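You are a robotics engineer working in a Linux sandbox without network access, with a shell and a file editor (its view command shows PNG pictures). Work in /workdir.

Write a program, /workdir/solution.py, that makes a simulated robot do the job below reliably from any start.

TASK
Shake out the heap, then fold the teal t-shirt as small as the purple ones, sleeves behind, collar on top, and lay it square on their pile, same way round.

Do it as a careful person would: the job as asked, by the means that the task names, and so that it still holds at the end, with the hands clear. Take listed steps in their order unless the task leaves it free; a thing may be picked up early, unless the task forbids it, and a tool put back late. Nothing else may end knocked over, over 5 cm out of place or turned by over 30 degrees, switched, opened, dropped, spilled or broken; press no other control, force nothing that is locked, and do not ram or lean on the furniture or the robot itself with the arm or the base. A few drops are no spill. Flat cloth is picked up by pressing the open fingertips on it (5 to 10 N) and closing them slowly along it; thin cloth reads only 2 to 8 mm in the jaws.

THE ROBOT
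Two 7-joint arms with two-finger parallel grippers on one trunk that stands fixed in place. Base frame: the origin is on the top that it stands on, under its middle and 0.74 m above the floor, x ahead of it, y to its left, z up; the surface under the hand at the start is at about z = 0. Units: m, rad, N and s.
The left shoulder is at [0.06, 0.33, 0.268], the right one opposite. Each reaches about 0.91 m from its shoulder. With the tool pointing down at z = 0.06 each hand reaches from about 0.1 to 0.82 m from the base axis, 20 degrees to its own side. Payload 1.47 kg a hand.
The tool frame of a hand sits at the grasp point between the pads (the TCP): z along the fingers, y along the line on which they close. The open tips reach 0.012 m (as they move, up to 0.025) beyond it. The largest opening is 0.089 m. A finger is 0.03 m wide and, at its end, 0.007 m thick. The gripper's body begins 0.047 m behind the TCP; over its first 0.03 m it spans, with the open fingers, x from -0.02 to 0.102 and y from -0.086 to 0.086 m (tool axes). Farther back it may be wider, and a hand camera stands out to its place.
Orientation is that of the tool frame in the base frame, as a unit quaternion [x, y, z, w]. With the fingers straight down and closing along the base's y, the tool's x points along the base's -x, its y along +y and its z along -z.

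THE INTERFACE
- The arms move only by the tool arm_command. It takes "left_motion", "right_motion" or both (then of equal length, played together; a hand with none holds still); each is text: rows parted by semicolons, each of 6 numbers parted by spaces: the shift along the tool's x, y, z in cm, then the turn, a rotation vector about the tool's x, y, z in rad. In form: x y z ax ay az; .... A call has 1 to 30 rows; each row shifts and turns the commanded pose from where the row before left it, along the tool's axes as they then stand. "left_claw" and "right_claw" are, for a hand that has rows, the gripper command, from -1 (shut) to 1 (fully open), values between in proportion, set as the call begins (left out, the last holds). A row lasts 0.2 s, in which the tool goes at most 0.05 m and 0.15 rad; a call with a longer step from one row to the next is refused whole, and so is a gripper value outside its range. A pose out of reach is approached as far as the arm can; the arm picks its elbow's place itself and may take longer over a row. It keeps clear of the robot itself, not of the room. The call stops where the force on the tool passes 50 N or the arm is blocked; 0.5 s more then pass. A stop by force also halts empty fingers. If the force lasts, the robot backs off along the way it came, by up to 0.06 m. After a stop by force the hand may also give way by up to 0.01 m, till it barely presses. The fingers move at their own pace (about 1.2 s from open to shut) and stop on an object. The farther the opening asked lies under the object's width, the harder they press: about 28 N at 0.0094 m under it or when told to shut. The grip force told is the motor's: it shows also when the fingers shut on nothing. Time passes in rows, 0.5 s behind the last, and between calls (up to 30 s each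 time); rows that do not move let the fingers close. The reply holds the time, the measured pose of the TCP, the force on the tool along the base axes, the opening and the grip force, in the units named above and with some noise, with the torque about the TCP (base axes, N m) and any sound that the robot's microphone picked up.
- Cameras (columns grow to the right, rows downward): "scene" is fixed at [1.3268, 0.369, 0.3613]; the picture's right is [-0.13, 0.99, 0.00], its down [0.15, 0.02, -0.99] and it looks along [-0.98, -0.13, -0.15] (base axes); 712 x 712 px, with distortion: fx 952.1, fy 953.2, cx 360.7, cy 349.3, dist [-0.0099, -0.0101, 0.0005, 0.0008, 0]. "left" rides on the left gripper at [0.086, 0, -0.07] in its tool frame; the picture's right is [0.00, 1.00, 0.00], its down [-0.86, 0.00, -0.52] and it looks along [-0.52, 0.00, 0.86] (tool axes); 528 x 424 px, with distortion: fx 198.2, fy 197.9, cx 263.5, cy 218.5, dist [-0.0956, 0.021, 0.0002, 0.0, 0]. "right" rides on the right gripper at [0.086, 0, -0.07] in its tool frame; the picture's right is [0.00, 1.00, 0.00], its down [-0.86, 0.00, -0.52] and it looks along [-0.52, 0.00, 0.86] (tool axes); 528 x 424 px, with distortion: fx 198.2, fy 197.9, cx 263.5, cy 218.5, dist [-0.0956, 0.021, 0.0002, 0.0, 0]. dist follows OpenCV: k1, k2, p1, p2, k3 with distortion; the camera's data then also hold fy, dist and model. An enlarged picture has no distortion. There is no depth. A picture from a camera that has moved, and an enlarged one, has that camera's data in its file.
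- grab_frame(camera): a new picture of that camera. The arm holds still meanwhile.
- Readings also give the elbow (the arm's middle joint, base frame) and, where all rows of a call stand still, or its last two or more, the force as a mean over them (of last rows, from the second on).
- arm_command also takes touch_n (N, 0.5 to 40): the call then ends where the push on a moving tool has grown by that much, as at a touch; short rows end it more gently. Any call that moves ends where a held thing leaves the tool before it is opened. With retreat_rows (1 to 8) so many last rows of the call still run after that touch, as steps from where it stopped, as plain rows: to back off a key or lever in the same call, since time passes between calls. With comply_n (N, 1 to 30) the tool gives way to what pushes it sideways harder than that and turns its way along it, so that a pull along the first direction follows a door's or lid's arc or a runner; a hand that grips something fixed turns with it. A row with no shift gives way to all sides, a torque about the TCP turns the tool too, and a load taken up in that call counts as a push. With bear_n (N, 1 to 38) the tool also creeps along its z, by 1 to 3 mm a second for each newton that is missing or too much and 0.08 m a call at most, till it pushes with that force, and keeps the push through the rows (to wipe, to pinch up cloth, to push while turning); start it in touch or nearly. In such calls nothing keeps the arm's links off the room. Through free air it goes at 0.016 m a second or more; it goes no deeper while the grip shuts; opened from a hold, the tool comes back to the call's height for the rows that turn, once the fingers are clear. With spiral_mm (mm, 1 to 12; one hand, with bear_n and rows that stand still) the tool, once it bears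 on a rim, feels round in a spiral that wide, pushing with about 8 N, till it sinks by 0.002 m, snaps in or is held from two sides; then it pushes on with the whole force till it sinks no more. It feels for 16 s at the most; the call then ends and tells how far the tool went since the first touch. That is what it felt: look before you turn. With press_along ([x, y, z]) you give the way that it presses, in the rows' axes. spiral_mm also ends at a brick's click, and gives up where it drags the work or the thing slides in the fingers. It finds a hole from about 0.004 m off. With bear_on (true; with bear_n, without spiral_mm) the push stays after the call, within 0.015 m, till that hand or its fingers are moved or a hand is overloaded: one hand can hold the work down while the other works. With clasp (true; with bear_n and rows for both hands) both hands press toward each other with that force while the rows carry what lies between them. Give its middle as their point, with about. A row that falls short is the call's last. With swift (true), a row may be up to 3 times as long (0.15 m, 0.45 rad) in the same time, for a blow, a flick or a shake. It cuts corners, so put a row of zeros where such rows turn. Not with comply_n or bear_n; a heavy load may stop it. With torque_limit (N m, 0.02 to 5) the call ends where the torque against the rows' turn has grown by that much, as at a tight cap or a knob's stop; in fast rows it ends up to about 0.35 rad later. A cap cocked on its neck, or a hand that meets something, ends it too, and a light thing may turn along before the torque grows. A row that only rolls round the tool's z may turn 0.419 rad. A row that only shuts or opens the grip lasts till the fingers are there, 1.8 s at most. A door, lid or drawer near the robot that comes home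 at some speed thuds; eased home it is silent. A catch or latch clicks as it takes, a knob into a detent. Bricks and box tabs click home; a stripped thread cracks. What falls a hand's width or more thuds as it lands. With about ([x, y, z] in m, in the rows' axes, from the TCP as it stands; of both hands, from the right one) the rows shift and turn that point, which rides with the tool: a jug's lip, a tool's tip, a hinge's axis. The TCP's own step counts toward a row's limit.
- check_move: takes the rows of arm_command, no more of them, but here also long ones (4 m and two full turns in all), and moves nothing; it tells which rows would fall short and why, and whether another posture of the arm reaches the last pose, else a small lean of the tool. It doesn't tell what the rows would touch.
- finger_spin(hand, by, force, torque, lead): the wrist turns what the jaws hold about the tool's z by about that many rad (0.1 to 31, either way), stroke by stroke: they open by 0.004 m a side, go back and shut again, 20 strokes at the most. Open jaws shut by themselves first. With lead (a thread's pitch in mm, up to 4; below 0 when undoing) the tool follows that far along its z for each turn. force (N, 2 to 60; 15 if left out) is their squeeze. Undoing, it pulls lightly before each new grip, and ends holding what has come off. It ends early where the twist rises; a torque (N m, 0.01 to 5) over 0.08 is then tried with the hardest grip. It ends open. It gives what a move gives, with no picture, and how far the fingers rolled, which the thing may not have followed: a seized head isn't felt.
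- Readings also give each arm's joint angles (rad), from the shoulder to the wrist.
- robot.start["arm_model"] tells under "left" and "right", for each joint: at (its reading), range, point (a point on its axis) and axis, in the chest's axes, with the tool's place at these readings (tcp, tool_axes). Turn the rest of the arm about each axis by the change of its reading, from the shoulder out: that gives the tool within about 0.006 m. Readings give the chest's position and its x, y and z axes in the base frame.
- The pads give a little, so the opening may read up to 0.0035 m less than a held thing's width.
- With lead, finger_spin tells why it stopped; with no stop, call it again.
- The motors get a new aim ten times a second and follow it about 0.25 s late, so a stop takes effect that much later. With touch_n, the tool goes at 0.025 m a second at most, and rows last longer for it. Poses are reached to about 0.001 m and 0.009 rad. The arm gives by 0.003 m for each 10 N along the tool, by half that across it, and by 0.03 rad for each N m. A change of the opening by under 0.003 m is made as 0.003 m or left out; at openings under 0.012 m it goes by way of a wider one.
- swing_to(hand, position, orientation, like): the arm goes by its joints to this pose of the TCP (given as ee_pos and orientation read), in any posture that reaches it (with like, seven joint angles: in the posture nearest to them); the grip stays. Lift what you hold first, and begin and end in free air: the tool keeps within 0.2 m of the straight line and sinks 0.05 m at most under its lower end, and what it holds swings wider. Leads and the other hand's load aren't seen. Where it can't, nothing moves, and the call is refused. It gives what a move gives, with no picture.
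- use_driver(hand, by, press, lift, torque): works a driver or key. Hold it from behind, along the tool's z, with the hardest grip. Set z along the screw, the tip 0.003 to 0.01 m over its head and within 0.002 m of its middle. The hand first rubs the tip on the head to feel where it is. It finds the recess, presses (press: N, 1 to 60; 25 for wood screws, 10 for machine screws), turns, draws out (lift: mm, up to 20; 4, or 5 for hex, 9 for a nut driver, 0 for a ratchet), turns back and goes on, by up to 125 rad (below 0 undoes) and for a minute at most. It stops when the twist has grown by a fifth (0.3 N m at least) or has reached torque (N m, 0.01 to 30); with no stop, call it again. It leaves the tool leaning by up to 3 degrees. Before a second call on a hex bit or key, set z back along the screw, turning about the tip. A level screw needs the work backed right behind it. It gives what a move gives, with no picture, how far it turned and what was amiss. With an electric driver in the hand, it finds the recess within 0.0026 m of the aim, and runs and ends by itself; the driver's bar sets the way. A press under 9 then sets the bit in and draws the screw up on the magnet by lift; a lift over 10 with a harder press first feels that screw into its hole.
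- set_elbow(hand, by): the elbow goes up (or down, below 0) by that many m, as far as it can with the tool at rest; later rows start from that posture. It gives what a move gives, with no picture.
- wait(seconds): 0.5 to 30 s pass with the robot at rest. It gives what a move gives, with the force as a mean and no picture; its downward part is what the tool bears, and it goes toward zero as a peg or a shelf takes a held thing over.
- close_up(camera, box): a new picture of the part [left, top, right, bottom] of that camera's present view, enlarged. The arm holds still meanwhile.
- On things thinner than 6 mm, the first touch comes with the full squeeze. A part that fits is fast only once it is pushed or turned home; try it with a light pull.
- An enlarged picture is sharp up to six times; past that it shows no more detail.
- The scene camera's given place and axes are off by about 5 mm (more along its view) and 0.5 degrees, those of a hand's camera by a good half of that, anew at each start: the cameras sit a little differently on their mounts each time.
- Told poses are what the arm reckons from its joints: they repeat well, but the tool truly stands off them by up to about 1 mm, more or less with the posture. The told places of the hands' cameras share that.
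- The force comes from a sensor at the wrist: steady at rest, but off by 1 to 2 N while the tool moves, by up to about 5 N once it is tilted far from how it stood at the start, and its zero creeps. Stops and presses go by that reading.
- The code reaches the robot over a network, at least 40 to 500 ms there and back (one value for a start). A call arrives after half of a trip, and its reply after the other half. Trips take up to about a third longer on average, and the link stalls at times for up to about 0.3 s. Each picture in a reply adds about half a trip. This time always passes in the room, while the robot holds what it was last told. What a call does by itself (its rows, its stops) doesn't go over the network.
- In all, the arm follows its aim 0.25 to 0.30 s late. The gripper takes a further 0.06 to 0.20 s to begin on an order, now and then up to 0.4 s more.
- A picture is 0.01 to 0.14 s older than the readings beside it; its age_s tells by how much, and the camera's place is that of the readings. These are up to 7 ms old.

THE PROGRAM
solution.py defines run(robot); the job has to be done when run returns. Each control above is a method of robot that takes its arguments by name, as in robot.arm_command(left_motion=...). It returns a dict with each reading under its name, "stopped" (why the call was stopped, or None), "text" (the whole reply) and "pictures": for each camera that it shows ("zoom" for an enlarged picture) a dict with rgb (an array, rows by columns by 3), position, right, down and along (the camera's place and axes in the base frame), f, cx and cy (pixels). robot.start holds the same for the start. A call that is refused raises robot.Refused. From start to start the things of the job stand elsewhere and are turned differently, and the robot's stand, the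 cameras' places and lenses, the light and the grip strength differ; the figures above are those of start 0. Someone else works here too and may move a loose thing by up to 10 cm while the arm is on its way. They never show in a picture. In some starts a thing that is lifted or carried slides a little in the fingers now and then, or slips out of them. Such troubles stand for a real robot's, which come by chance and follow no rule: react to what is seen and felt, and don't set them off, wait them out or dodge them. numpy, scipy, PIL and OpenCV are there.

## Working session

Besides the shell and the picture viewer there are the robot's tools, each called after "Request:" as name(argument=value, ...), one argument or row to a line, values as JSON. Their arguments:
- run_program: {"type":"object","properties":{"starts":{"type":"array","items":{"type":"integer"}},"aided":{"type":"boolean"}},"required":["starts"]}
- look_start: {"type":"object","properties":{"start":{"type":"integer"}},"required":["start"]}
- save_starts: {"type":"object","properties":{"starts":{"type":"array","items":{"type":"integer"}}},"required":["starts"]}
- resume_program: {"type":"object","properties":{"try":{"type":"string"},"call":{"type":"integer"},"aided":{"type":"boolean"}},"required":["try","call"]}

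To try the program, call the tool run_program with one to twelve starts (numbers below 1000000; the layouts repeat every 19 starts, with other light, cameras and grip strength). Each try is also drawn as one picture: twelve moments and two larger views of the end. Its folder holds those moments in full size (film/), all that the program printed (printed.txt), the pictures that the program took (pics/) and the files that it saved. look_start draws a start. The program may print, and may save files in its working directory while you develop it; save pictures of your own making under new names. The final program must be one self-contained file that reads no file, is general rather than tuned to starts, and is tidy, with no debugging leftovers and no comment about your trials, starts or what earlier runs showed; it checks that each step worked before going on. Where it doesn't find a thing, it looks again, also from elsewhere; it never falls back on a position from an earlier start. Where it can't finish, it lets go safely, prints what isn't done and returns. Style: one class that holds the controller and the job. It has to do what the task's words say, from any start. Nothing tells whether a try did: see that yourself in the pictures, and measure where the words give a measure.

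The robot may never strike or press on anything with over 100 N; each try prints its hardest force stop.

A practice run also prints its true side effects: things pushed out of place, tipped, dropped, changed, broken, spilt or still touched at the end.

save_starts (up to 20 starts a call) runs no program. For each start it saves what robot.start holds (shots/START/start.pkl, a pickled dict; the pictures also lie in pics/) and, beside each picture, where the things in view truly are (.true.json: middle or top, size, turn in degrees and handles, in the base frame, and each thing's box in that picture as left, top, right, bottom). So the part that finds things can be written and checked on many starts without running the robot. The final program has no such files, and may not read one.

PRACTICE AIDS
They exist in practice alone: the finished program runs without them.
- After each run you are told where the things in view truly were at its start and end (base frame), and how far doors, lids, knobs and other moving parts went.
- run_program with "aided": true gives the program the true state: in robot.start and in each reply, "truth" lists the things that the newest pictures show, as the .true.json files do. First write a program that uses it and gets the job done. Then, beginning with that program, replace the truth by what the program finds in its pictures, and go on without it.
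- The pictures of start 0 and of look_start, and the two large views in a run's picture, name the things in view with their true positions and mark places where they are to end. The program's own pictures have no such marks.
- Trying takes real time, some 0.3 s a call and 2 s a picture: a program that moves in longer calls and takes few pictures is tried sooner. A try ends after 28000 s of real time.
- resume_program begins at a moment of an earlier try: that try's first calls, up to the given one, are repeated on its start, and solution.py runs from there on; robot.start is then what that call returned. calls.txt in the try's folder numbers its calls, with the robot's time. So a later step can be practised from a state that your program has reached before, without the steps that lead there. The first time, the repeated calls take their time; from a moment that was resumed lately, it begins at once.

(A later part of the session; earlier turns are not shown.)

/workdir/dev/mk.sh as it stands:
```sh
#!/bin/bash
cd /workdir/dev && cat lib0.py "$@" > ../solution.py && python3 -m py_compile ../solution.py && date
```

View /workdir/tmp/a.jpg

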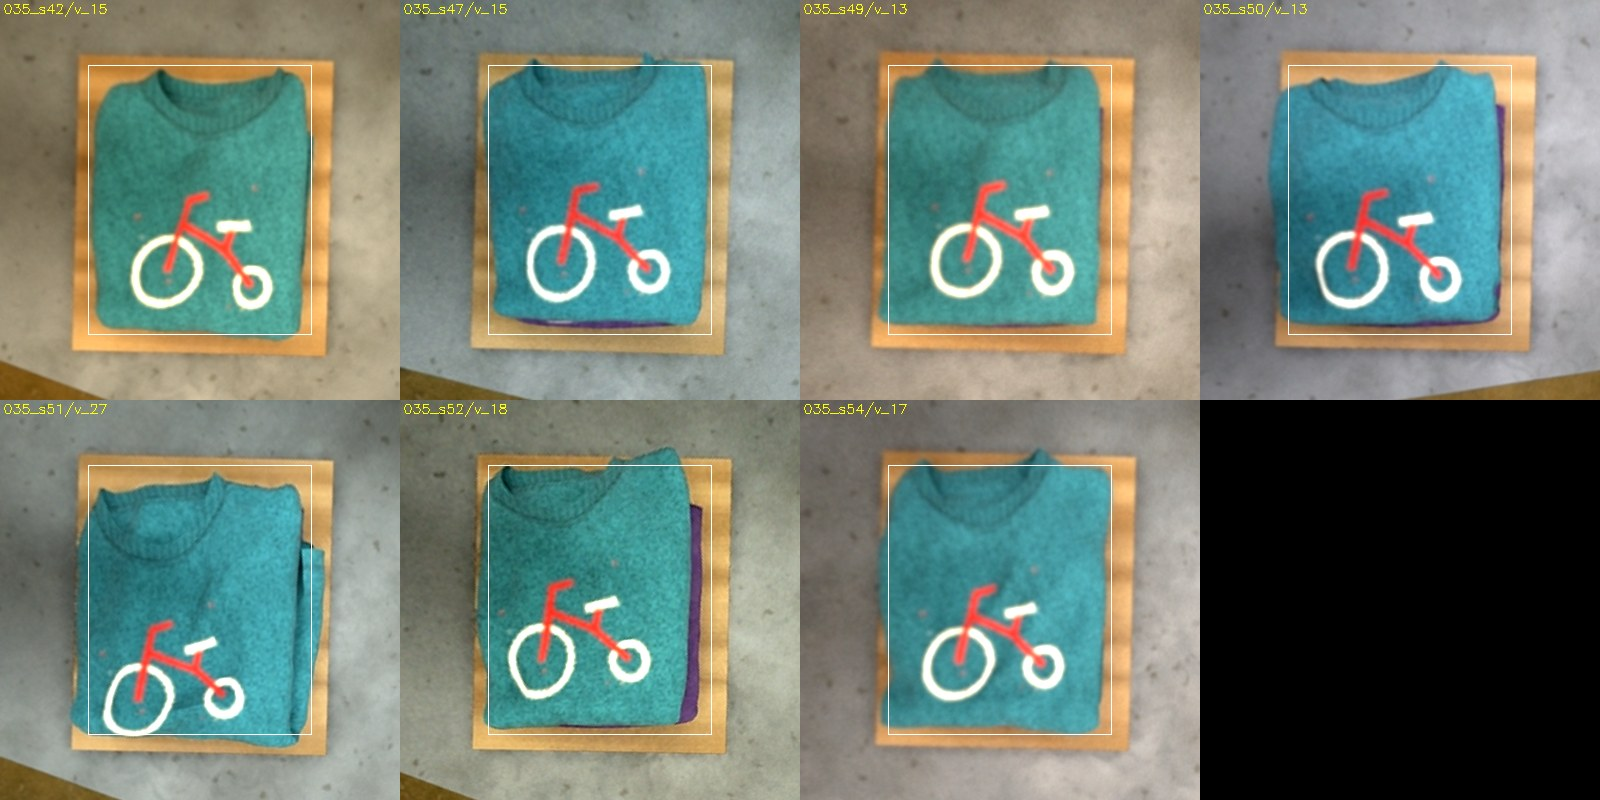

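```bash
cd /workdir; cat w/mk.sh; cat w/a_head.py w/b_move.py
```

```text
#!/bin/bash
# ./mk.sh [exp.py]  -> dev build ; ./mk.sh final -> clean build
cd /workdir/w
cat a_head.py b_move.py c_see.py d_job.py > core.py
if [ "$1" = final ]; then cp core.py ../solution.py; else
cat core.py tail.py $1 > ../solution.py
cat >> ../solution.py <<'EOT'
def run(robot):
    try:
        f = ShirtFolder(Spy(robot)); main(f)
    except Exception:
        if DRY: raise
        log(traceback.format_exc())
EOT
fi
python3 -m py_compile ../solution.py && date
"""Shakes out a t-shirt, folds it and lays it on the pile of folded ones.

Points on the table are complex numbers x + iy. Points of the shirt are complex too:
the real part runs from the hem to the collar, the imaginary part across.
"""
from collections import namedtuple
from contextlib import suppress

import cv2
import numpy as np
from scipy.ndimage import binary_fill_holes, map_coordinates
from scipy.optimize import minimize
from scipy.spatial.transform import Rotation

# A hand: place, height, the side its camera stands on, and where the fingers lean to (rad).
Pose = namedtuple("Pose", "xy z yaw lean", defaults=(0j,))
# A picture redrawn from straight above, and the mask of one thing in it.
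Plan = namedtuple("Plan", "rgb mask seen points")
# The shirt's pattern laid on the table; what lies beyond the crease is turned over.
Fit = namedtuple("Fit", "origin axis normal offset score", defaults=(1, 1, 0))
# A place on the shirt's edge, and the way from there into the cloth.
Grip = namedtuple("Grip", "xy inward")
# A folded shirt: its middle, the way from its collar to its crease, its length + i width, and where its print lies.
Packet = namedtuple("Packet", "middle way size picture")
# Where the work is done: the main hand's view, the two ends of its trail, and for each way of spreading the shirt
# the place where the helping hand lets go and the direction from there to the main hand (degrees).
Site = namedtuple("Site", "view trail ends side turn fold")

MAIN, AID = 0, 1                    # the arm on the side of the free table, and the other one
BASE = (0.06 + 0.33j, 0.06 - 0.33j)
SHOULDER_Z, WRIST, ARM = 0.268, 0.247, 0.635
MAX_OPENING = 0.089
PINCH = 0.036                       # opening with which an edge is taken
EMPTY, FIRM = 0.0007, 0.0015        # shut fingers hold nothing below the one reading, enough above the other
TOUCH_Z = 0.033                     # the fingertips are just clear of flat cloth
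FAR = 0.85                          # farthest pinch from an arm's base

PARK = (Pose(0.25 + 0.75j, 0.35, 1.1), Pose(0.4 - 0.1j, 0.35, 0.6))
SCOOP = 0.12                        # tilt that puts the outer finger lowest, so that it gets under an edge
APART = (0.21, -0.14)               # how hands that work side by side lean apart
VIEWS = ((AID, 0.35 + 0.03j), (MAIN, 0.12 + 0.75j), (AID, 0.38 - 0.35j))
AT_EDGE = Site(0.32 + 0.5j, (0.38 + 0.78j, 0.35 + 0.3j),
               (0.28 + 0.29j, 121), (0.17 + 0.255j, 112), (0.26 + 0.28j, 120), (0.32 + 0.315j, 140))
AT_WALL = Site(0.36 + 0.36j, (0.56 + 0.58j, 0.31 + 0.16j),
               (0.23 + 0.115j, 90), (0.16 + 0.21j, 85), (0.22 + 0.16j, 92), (0.29 + 0.16j, 115))
PILE_Z = 0.051
BOARD = 0.155 + 0.135j              # half the board's length and width
WIDTH = 0.164
LAST_REDO, LAST_STEP = 1300, 2000   # seconds after which no more is taken off the pile, and no more is begun

CELL, CORNER, CELLS = 0.002, -0.3 - 0.6j, (560, 850)

HALF = np.array([0, 0.158j, 0.25 + 0.158j, 0.222 + 0.195j, 0.31 + 0.246j, 0.365 + 0.16j, 0.43 + 0.053j,
                 0.414 + 0.03j, 0.41])
PATTERN = np.r_[HALF, HALF[-2:0:-1].conj()]
OUTLINE = np.concatenate([np.linspace(a, b, int(abs(b - a) / 0.015) + 1, endpoint=False)
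                          for a, b in zip(PATTERN, np.roll(PATTERN, -1))])
MIDDLE = 0.215
HEM, ARMPIT, CUFF, TIP, SEAM, NECK = HALF[1:7]
SHOULDER, NEAR_NECK = SEAM + (NECK - SEAM) * np.array([0.58, 0.85])
FAR_TOP = OUTLINE[(OUTLINE.real > 0.2) & (OUTLINE.imag > -0.06)]
FAR_FOOT = OUTLINE[(OUTLINE.real < 0.1) & (OUTLINE.imag > 0.04)]


def cis(angle):
    return np.exp(1j * angle)


def deg(angle):
    return np.radians(angle)


def unit(z):
    return z / max(abs(z), 1e-9)


def along(z, direction):
    return (z * np.conj(direction)).real


def on_side(point, side):
    return complex(point.real, side * point.imag)


def wrap(angle, period=2 * np.pi):
    return (angle + period / 2) % period - period / 2


class ShirtFolder:
    """The controller of both arms and the job that they do."""

    def __init__(self, robot):
        self.robot, self.reply = robot, robot.start
        self.side = 1               # -1 mirrors the world, so that the free table is always at +y
        self.creases = None
        self.holding = set()
        self.last = None            # what was last done to open the shirt
        self.dragged_to = None
        self.site = AT_EDGE
        self.edge = None            # how far ahead the hands can work on the table
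        self.pile = None
        self.undone = "was not found, or its pile was not"

    # ---------------------------------------------------------------- moving

    def name(self, hand):
        return ("left", "right")[::self.side][hand]

    def read(self, hand, what):
        return self.reply[f"{self.name(hand)}_{what}"]

    def call(self, control, **arguments):
        self.reply = getattr(self.robot, control)(**arguments)
        if self.reply["stopped"]:
            raise RuntimeError(self.reply["stopped"])

    def tool(self, pose):
        """Position and rotation of the tool in the base frame."""
        tilt = Rotation.from_rotvec([self.side * pose.lean.imag, -pose.lean.real, 0])
        return (np.array([pose.xy.real, self.side * pose.xy.imag, pose.z]),
                tilt * Rotation.from_euler("xz", [np.pi, self.side * pose.yaw]))

    def pose(self, hand):
        """The measured pose; the last joint tells which way round the wrist is wound."""
        x, y, z = self.read(hand, "ee_pos")
        rotation = Rotation.from_quat(self.read(hand, "orientation"))
        fingers = rotation.apply([0, 0, 1])
        lean = unit(complex(fingers[0], self.side * fingers[1])) * np.arccos(np.clip(-fingers[2], -1, 1))
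        pose = Pose(complex(x, self.side * y), z, 0.0, lean)
        yaw = self.side * (self.tool(pose)[1].inv() * rotation).as_rotvec()[2] * -1
        wound = self.heading(hand, pose.xy) + (1, -1)[hand] * self.read(hand, "joint angles")[6]
        return pose._replace(yaw=wound + wrap(yaw - wound))

    def gap(self):
        return abs(self.pose(MAIN).xy - self.pose(AID).xy)

    @staticmethod
    def heading(hand, xy):
        return np.angle(xy - BASE[hand])

    @staticmethod
    def within_reach(hand, pose):
        """The pose, leaning out or in as much as the arm needs."""
        out, radius = unit(pose.xy - BASE[hand]), abs(pose.xy - BASE[hand])
        leans = pose.lean + out * np.arange(0, 1.4, 0.005) * (1 if radius > 0.4 else -0.4)
        wrists = abs(out * (radius - 0.02) - WRIST * leans * np.sinc(abs(leans) / np.pi))
        fine = (np.hypot(wrists, pose.z + WRIST * np.cos(abs(leans)) - SHOULDER_Z) < ARM) & (wrists > 0.2)
        return pose._replace(lean=leans[np.argmax(fine) if fine.any() else -1])

    def rows(self, hand, poses):
        place, rotation = np.array(self.read(hand, "ee_pos")), Rotation.from_quat(self.read(hand, "orientation"))
        rows = []
        for target, turned in map(self.tool, poses):
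            rows.append(np.r_[100 * rotation.inv().apply(target - place), (rotation.inv() * turned).as_rotvec()])
            place, rotation = target, turned
        return ";".join(" ".join(f"{value:.4f}" for value in row) for row in rows)

    def play(self, paths, opening=None, **options):
        """Plays one pose a row, for one hand or both."""
        for first in range(0, len(next(iter(paths.values()))), 30):
            arguments = {f"{self.name(h)}_motion": self.rows(h, path[first:first + 30]) for h, path in paths.items()}
            if opening is not None:
                arguments.update({f"{self.name(h)}_claw": 2 * opening / MAX_OPENING - 1 for h in paths})
            self.call("arm_command", **arguments, **options)
        if any(self.read(h, "width") < EMPTY for h in self.holding):
            raise RuntimeError("the cloth slipped out of the fingers")

    def steps(self, hand, start, end, count):
        return [self.within_reach(hand, Pose(*(a + (b - a) * k / count for a, b in zip(start, end))))
                for k in range(1, count + 1)]

    @staticmethod
    def stride(a, b):
        """The length of a row from one pose to the next; a turn counts as a third of its angle."""
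        return max(np.hypot(abs(b.xy - a.xy), b.z - a.z), np.hypot(b.yaw - a.yaw, abs(b.lean - a.lean)) / 3)

    def move(self, *stations, pace=0.045, **options):
        """Moves through stations, each a pose for every hand that moves, by at most pace a row."""
        last = {h: self.pose(h) for h in stations[0]}
        paths = {h: [] for h in last}
        for station in stations:
            for count in range(1, 200):
                parts = {h: self.steps(h, last[h], station[h], count) for h in last}
                if all(self.stride(a, b) <= pace for h in last for a, b in zip([last[h]] + parts[h], parts[h])):
                    break
            for h in last:
                paths[h] += parts[h]
                last[h] = parts[h][-1]
        self.play(paths, swift=pace > 0.045, **options)
        for h, goal in last.items():
            if np.hypot(abs(self.pose(h).xy - goal.xy), self.pose(h).z - goal.z) > 0.025:
                raise RuntimeError(f"the {self.name(h)} hand did not get there")

    def swing(self, hand, pose, elbow=0.0):
        """Brings an empty hand to a pose with the arm in a plain posture, the elbow turned outward by elbow."""
        position, rotation = self.tool(self.within_reach(hand, pose))
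        heading, sign = self.heading(hand, pose.xy), (1, -1)[hand]
        like = [elbow - sign * heading, -0.5, -elbow, 2.1, 0, 1.3, sign * (pose.yaw - heading)]
        arguments = dict(hand=self.name(hand), position=position.tolist(), orientation=rotation.as_quat().tolist(),
                         like=[float(q) for q in like])
        for other in (hand, 1 - hand):
            with suppress(self.robot.Refused):
                return self.call("swing_to", **arguments)
            if other not in self.holding:
                here = self.pose(other)
                self.move({other: here._replace(xy=here.xy + 0.08 * unit(PARK[other].xy - here.xy),
                                                z=here.z + (0.06 if here.z < 0.3 else -0.06))})
        return self.call("swing_to", **arguments)

    def park(self, hand):
        if abs(self.pose(hand).xy - PARK[hand].xy) > 0.02:
            self.swing(hand, PARK[hand])

    def pinch_pose(self, hand, xy, inward, spin=0.0):
        """The pose for taking an edge: the jaws are level and close along inward, if the arm can reach so."""
        heading = self.heading(hand, xy)
        spin += wrap(np.angle(inward) + np.pi / 2 - heading - spin, np.pi)
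        lean = self.within_reach(hand, Pose(xy, TOUCH_Z, 0)).lean
        if abs(lean) > 0.15:
            spin = np.clip(wrap(spin, np.pi), -0.5, 0.5)
        camera = cis(heading + spin)
        return Pose(xy + 0.012 * inward * abs(along(inward, camera)), TOUCH_Z, heading + spin,
                    camera * along(lean, camera) / max(np.cos(spin) ** 2, 0.25))

    def nip(self, hand, inward, opening):
        """Presses the inner finger on an edge and brings the outer one to it; tells whether they hold cloth."""
        down = Rotation.from_quat(self.read(hand, "orientation")).inv().apply([0, 0, -1]).tolist()
        for _ in range(8):
            before = self.pose(hand)
            self.play({hand: [before] * 3}, bear_n=7, press_along=down)
            pose = self.pose(hand)
            if self.read(hand, "contact_force")[2] > 3 or before.z - pose.z < 0.003:
                break
        shift = 1j * cis(pose.yaw) * along(inward, 1j * cis(pose.yaw)) * opening / 2
        self.play({hand: [pose._replace(xy=pose.xy + k * shift) for k in (0.35, 0.7, 1, 1, 1)]}, 0,
                  bear_n=7, press_along=down)
        return self.read(hand, "width") > FIRM

    def pinch(self, spots, opening=PINCH, elbow=0.0):
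        """Takes edges, given for each hand as a pose and the way into the cloth; a miss is tried again deeper."""
        for h, (pose, _) in sorted(spots.items()):
            self.swing(h, pose._replace(xy=pose.xy - 0.1 * pose.lean, z=pose.z + 0.1), elbow * (h == MAIN))
        self.move({h: pose for h, (pose, _) in spots.items()}, pace=0.03, opening=opening)
        for h, (pose, inward) in spots.items():
            for deeper in (0.011, 0.024, None):
                if self.nip(h, inward, opening):
                    self.holding.add(h)
                    break
                self.play({h: [self.pose(h)]}, opening)
                if deeper is None:
                    raise RuntimeError("the fingers did not catch the cloth")
                again = pose._replace(xy=pose.xy + deeper * inward)
                self.move({h: self.pose(h)._replace(z=pose.z + 0.05)})
                self.move({h: again._replace(z=pose.z + 0.05)}, {h: again}, pace=0.02)

    def release(self, outward):
        """Lets go; each hand leaves outward, so that its inner finger lays the pinched edge flat."""
        poses = {h: self.pose(h) for h in outward}
        self.holding -= set(outward)
        self.play({h: [pose] for h, pose in poses.items()}, 0.025)
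        with suppress(RuntimeError):            # a hand that is held up goes straight up from there
            self.move({h: p._replace(xy=p.xy + outward[h], z=p.z + 0.004) for h, p in poses.items()})
        with suppress(RuntimeError):
            poses = {h: self.pose(h) for h in outward}
            self.move({h: p._replace(xy=p.xy - 0.05 * p.lean, z=p.z + 0.085) for h, p in poses.items()})

    def shake(self):
        poses = {h: self.pose(h) for h in self.holding}
        swings = ((0.05, -0.02), (-0.05, -0.02), (0.05, -0.02), (-0.05, -0.02), (0, 0))
        self.play({h: [p._replace(xy=p.xy + dx, z=p.z + dz) for dx, dz in swings] for h, p in poses.items()},
                  swift=True)
```

```bash
cd /workdir; cat w/c_see.py
```

```text
    # ---------------------------------------------------------------- seeing

    @staticmethod
    def is_teal(rgb):
        r, g, b = np.moveaxis(cv2.GaussianBlur(rgb, (0, 0), 0.8) + 4.0, -1, 0)
        return (g > 1.25 * r) & (b > 1.15 * r) & (b < 1.3 * g) & (g > 20)

    def plan(self, picture, colour, z):
        """Redraws a picture on the level z and finds the largest thing of a colour."""
        i, j = np.indices(CELLS, np.float32)
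        ray = np.stack([CORNER.real + CELL * i, self.side * (CORNER.imag + CELL * j), np.full(CELLS, z)], -1)
        x, y, depth = ((ray - picture["position"]) @ np.array([picture[k] for k in ("right", "down", "along")]).T).T
        x, y = (x / np.maximum(depth, 1e-3)).T, (y / np.maximum(depth, 1e-3)).T
        square = x * x + y * y
        k1, k2 = picture["dist"][:2] if picture.get("dist") is not None else (0, 0)
        bend = 1 + square * (k1 + square * k2)
        u = picture["cx"] + picture["f"] * x * bend
        v = picture["cy"] + picture.get("fy", picture["f"]) * y * bend
        rows, columns = picture["rgb"].shape[:2]
        seen = (square < 5) & (u >= 0) & (u <= columns - 1) & (v >= 0) & (v <= rows - 1)
        u, v = (np.where(seen, w, -9).astype(np.float32) for w in (u, v))
        rgb = cv2.remap(picture["rgb"], u, v, cv2.INTER_LINEAR)
        mask = cv2.morphologyEx(colour(rgb).astype(np.uint8), cv2.MORPH_OPEN, np.ones((3, 3)))
        count, labels, stats, _ = cv2.connectedComponentsWithStats(
            cv2.morphologyEx(mask, cv2.MORPH_CLOSE, np.ones((7, 7))))
        mask = binary_fill_holes(labels == 1 + np.argmax(stats[1:, 4])) if count > 1 else mask > 0
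        return Plan(rgb, mask, seen, self.places(mask))

    @staticmethod
    def places(mask):
        return CORNER + CELL * (np.argwhere(mask) @ [1, 1j])

    @staticmethod
    def draw(polygons, corner, cell, shape):
        """The mask that these polygons cover."""
        image = np.zeros(shape, np.uint8)
        for polygon in polygons:
            z = (polygon - corner) / cell * 16
            cv2.fillPoly(image, [np.rint(np.c_[z.imag, z.real]).astype(np.int32)], 1, shift=4)
        return image > 0

    @staticmethod
    def layers(fit):
        """The outlines of the part before the crease and of the part turned over."""
        beyond = along(OUTLINE - MIDDLE, fit.normal) - fit.offset
        over = np.maximum(beyond, 0)
        parts = [OUTLINE - over * fit.normal, OUTLINE - (beyond + over) * fit.normal]
        return [fit.origin + fit.axis * part for part in parts[:1 + (over.max() > 0)]]

    def refine(self, plan, fit):
        """Shifts and turns the pattern, and its crease, till it covers the shirt best."""
        low = np.maximum(np.argwhere(plan.mask).min(0) - 30, 0)
        high = np.argwhere(plan.mask).max(0) + 30
        mask = plan.mask[low[0]:high[0], low[1]:high[1]]
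        corner, middle = CORNER + CELL * complex(*low), fit.origin + fit.axis * MIDDLE

        def varied(step):
            x, y, turn, swivel, shift = step
            axis = fit.axis * cis(0.06 * turn)
            return Fit(middle + 0.012 * complex(x, y) - axis * MIDDLE, axis, fit.normal * cis(0.06 * swivel),
                       fit.offset + 0.012 * shift, 0)

        def miss(step):
            drawn = self.draw(self.layers(varied(step)), corner, CELL, mask.shape)
            return np.count_nonzero(drawn ^ mask) / np.count_nonzero(drawn | mask)

        best = minimize(miss, np.zeros(5), method="Nelder-Mead",
                        options=dict(initial_simplex=np.eye(6, 5, -1), xatol=0.05, fatol=1e-3, maxfev=200))
        return varied(best.x)._replace(score=1 - best.fun)

    def fit_outline(self, plan, fit, outline):
        """Shifts and turns the pattern till most of these points of it lie on the shirt's edge."""
        mask = plan.mask.astype(np.uint8)
        distance = CELL * sum(cv2.distanceTransform(m, cv2.DIST_L2, 5) for m in (mask, 1 - mask)) - CELL / 2
        centre = outline.mean()

        def varied(step):
            axis = fit.axis * cis(0.05 * step[2])
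            return fit._replace(origin=fit.origin + (fit.axis - axis) * centre + 0.01 * complex(*step[:2]), axis=axis)

        def misses(step):
            cells = (varied(step).origin + varied(step).axis * outline - CORNER) / CELL
            miss = map_coordinates(distance, [cells.real, cells.imag], order=1, mode="nearest")
            return np.where(self.inside(CORNER + CELL * cells) < 0, np.minimum(miss, 0.01), miss)

        best = np.zeros(3)
        for scale in (0.03, 0.012, 0.005):
            best = minimize(lambda step: np.log1p((misses(step) / scale) ** 2).sum(), best, method="Nelder-Mead",
                            options=dict(initial_simplex=best + np.eye(4, 3, -1), xatol=0.02, fatol=0.01)).x
        return varied(best)._replace(score=np.mean(misses(best) < 0.012))

    def fit_creased(self, plan):
        """Where the pattern, folded once along a long side of the shirt's outline, covers it best."""
        cell, corner, shape = 0.008, -0.52 - 0.32j, (70, 80)
        grid = corner + cell * (np.moveaxis(np.indices(shape), 0, -1) @ [1, 1j])
        if self.creases is None:
            fits, masks = [], []
            for normal in cis(deg(np.arange(0, 360, 6))):
                for offset in np.arange(0, along(OUTLINE - MIDDLE, normal).max(), 0.02):
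                    fit = Fit(-offset - MIDDLE / normal, 1 / normal, normal, offset, 0)
                    centre = grid[self.draw(self.layers(fit), corner, cell, shape)].mean()
                    fits.append(fit._replace(origin=fit.origin - 1j * centre.imag))
                    masks.append(self.draw(self.layers(fits[-1]), corner, cell, shape).ravel())
            self.creases = fits, np.array(masks, np.float32)
        fits, masks = self.creases
        hull = cv2.convexHull(np.c_[plan.points.real, plan.points.imag].astype(np.float32))
        hull = cv2.approxPolyDP(hull, 0.015, True)[:, 0] @ [1, 1j]
        centre, found = plan.points.mean(), []
        for a, b in zip(hull, np.roll(hull, 1)):
            if abs(b - a) < 0.12:
                continue
            outward = unit(b - a) * 1j * np.sign(along(a - centre, (b - a) * 1j))
            foot = centre + outward * (along(a - centre, outward) - 0.006)
            mask = self.lookup(plan.mask, foot + outward * grid).ravel().astype(np.float32)
            both = masks @ mask
            scores = both / (masks.sum(1) + mask.sum() - both)
            for k in np.argsort(-scores)[:2]:
                found.append(fits[k]._replace(origin=foot + outward * fits[k].origin, axis=outward * fits[k].axis,
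                                              score=scores[k]))
        found = [self.refine(plan, fit) for fit in sorted(found, key=lambda f: -f.score)[:3]]
        return max(found, key=lambda f: f.score, default=Fit(centre, 1))

    @staticmethod
    def lookup(image, points):
        """The cells of a plan at these points."""
        z = (np.asarray(points) - CORNER) / CELL
        return image[np.clip(np.rint(z.real), 0, CELLS[0] - 1).astype(int),
                     np.clip(np.rint(z.imag), 0, CELLS[1] - 1).astype(int)]

    def print_area(self, plan):
        """How much of the picture printed on the shirt's front is in view."""
        inner = cv2.erode(plan.mask.astype(np.uint8), np.ones((9, 9))) > 0
        red = plan.rgb[..., 0].astype(float)
        return CELL ** 2 * np.count_nonzero(inner & ~self.is_teal(plan.rgb) & (red > 1.5 * np.median(red[plan.mask])))

    @staticmethod
    def is_purple(rgb):
        r, g, b = np.moveaxis(cv2.GaussianBlur(rgb, (0, 0), 0.8) + 4.0, -1, 0)
        return (r > 1.15 * g) & (b > 1.15 * g) & (b > 0.8 * r)

    def look_from(self, hand, xy, z, colour, level):
        """A plan of the table round xy, taken by this hand from the height z."""
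        heading = self.heading(hand, xy)
        self.swing(hand, Pose(xy, z, heading, deg(12) * cis(heading)), 0.3 * (hand == MAIN))
        if self.read(hand, "width") < 0.08:
            self.play({hand: [self.pose(hand)]}, MAX_OPENING)
        picture = self.robot.close_up(camera=self.name(hand), box=[70, 0, 460, 313])["pictures"]["zoom"]
        return self.plan(picture, colour, level)

    def search(self, first, z, colour, level):
        """Looks from one place after the other, with the idle arm out of the way, till a thing is in view."""
        for hand, xy in (first, (MAIN, self.site.view), *VIEWS):
            self.park(1 - hand)
            plan = self.look_from(hand, xy, z, colour, level)
            if np.count_nonzero(self.inside(plan.points) > 0.02) > 2000:
                return plan
        raise RuntimeError("a shirt is nowhere in view")

    def look(self):
        """A plan of the teal shirt on the table."""
        return self.search((MAIN, self.site.view), 0.45, self.is_teal, 0.006)

    def look_on_pile(self):
        """A plan of the teal shirt on the pile."""
        return self.search((AID, self.pile.middle), 0.34, self.is_teal, PILE_Z + 0.016)

    def packet(self, plan, colour):
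        """Measures a folded shirt; its print lies toward the crease."""
        middle, size, angle = cv2.minAreaRect(np.c_[plan.points.real, plan.points.imag].astype(np.float32))
        middle, way = complex(*middle), cis(deg(angle + 90 * (size[1] > size[0])))
        inner = np.add.outer(np.linspace(-0.4, 0.4, 60) * max(size), np.linspace(-0.38j, 0.38j, 50) * min(size))
        printed = inner[~self.lookup(colour(plan.rgb), middle + way * inner)]
        picture = printed.mean() if len(printed) > 30 else 0j
        turn = -1 if picture.real < 0 else 1
        return Packet(middle, turn * way, complex(max(size), min(size)), turn * picture)

    def find_site(self):
        """Finds the side with the free table, and whether that ends ahead in an edge or at a wall."""
        heap = self.plan(self.robot.start["pictures"]["scene"], self.is_teal, 0.02).points
        self.side = -1 if self.side * heap.imag.sum() < 0 else 1
        self.park(AID)
        plan = self.look_from(MAIN, self.site.view, 0.45, self.is_teal, 0)
        ahead = np.arange(0.35, 0.78, CELL)
        lanes = np.add.outer(ahead, 1j * np.arange(0.25, 0.55, 0.005))
        rgb = np.ma.masked_array(self.lookup(plan.rgb, lanes) + 4.0)
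        rgb[~self.lookup(plan.seen & ~plan.mask, lanes)] = np.ma.masked
        red, _, blue = np.ma.median(rgb, axis=1).T
        floor = (blue < 0.7 * red).filled(False)
        if floor.sum() > 25:
            self.site, self.edge = AT_EDGE, ahead[np.argmax(floor)] - 0.007
        else:
            steps = (abs(blue[10:] - blue[:-10]) * (ahead[10:] > 0.62)).filled(0)
            self.site, self.edge = AT_WALL, ahead[np.argmax(steps) + 5] - 0.115

    def find_pile(self):
        """Measures the purple shirts from right above them."""
        xy = self.pile.middle if self.pile else VIEWS[0][1]
        for _ in range(3):
            plan = self.search((AID, xy), 0.34, self.is_purple, PILE_Z - 0.008)
            pile = self.packet(plan, self.is_purple)
            self.pile = pile._replace(middle=pile.middle - 0.004 * pile.way, size=pile.size + 0.016 + 0.012j)
            xy, before = self.pile.middle, xy
            if abs(xy - before) < 0.06 and self.pile.picture:
                return
        raise RuntimeError("the pile is not plain to see")

    def inside(self, xy):
        """How far these points lie from the table's edge."""
        return self.edge - np.real(xy)

    def beside_board(self, xy):
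        """How far these points lie from the board that bears the pile."""
        local = (xy - self.pile.middle) / self.pile.way
        return np.maximum(abs(local.real) - BOARD.real, abs(local.imag) - BOARD.imag)

    def corner(self, plan, guess, outward, within=0.05):
        """The shirt's outermost point near a guess, or None."""
        points = plan.points[self.inside(plan.points) > 0.005]
        near = points[abs(points - guess) < within]
        if not len(near):
            return None
        out = along(near, outward)
        tip = near[out > out.max() - 0.003].mean()
        return Grip(tip, unit(points[abs(points - tip) < 0.04].mean() - tip))

    def far_end(self, plan, origin):
        """The corner that lies farthest from origin."""
        end = plan.points[np.argmax(abs(plan.points - origin) * (self.inside(plan.points) > 0.005))]
        return self.corner(plan, end, unit(end - origin), 0.1)

    @staticmethod
    def covered(fit, point):
        """Whether the crease puts another part of the shirt over or under this point of it."""
        beyond = along(point - MIDDLE, fit.normal) - fit.offset
        image = point - 2 * beyond * fit.normal
        outline = np.c_[PATTERN.real, PATTERN.imag].astype(np.float32)
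        return abs(beyond) > 0.045 and cv2.pointPolygonTest(outline, (image.real, image.imag), True) > -0.01

    def free_corner(self, plan, fit, point):
        """Where a hem corner or sleeve tip lies, or None if other cloth lies over or under it."""
        outward = unit(on_side(-1 + 1j if point.real < MIDDLE else 0.25 + 1j, np.sign(point.imag)))
        beyond = along(point - MIDDLE, fit.normal) - fit.offset
        if self.covered(fit, point):
            return None
        if abs(beyond) <= 0.045:
            outward = unit(outward - along(outward, fit.normal) * fit.normal)
        elif beyond > 0:
            outward -= 2 * along(outward, fit.normal) * fit.normal
        return self.corner(plan, fit.origin + fit.axis * (point - 2 * max(beyond, 0) * fit.normal), fit.axis * outward)

    def border(self, plan, start, outward, within=0.3):
        """The shirt's last point on the way outward from start."""
        way = start + outward * np.arange(0, within, CELL / 2)
        covered = way[self.lookup(plan.mask, way)]
        return covered[-1] if len(covered) else start

    def edge_grip(self, plan, fit, point, outward):
        """The shirt's edge where the pattern has it at this point."""
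        xy = self.border(plan, fit.origin + fit.axis * (point - 0.06 * outward), fit.axis * outward, 0.1)
        return Grip(xy, -fit.axis * outward)
```

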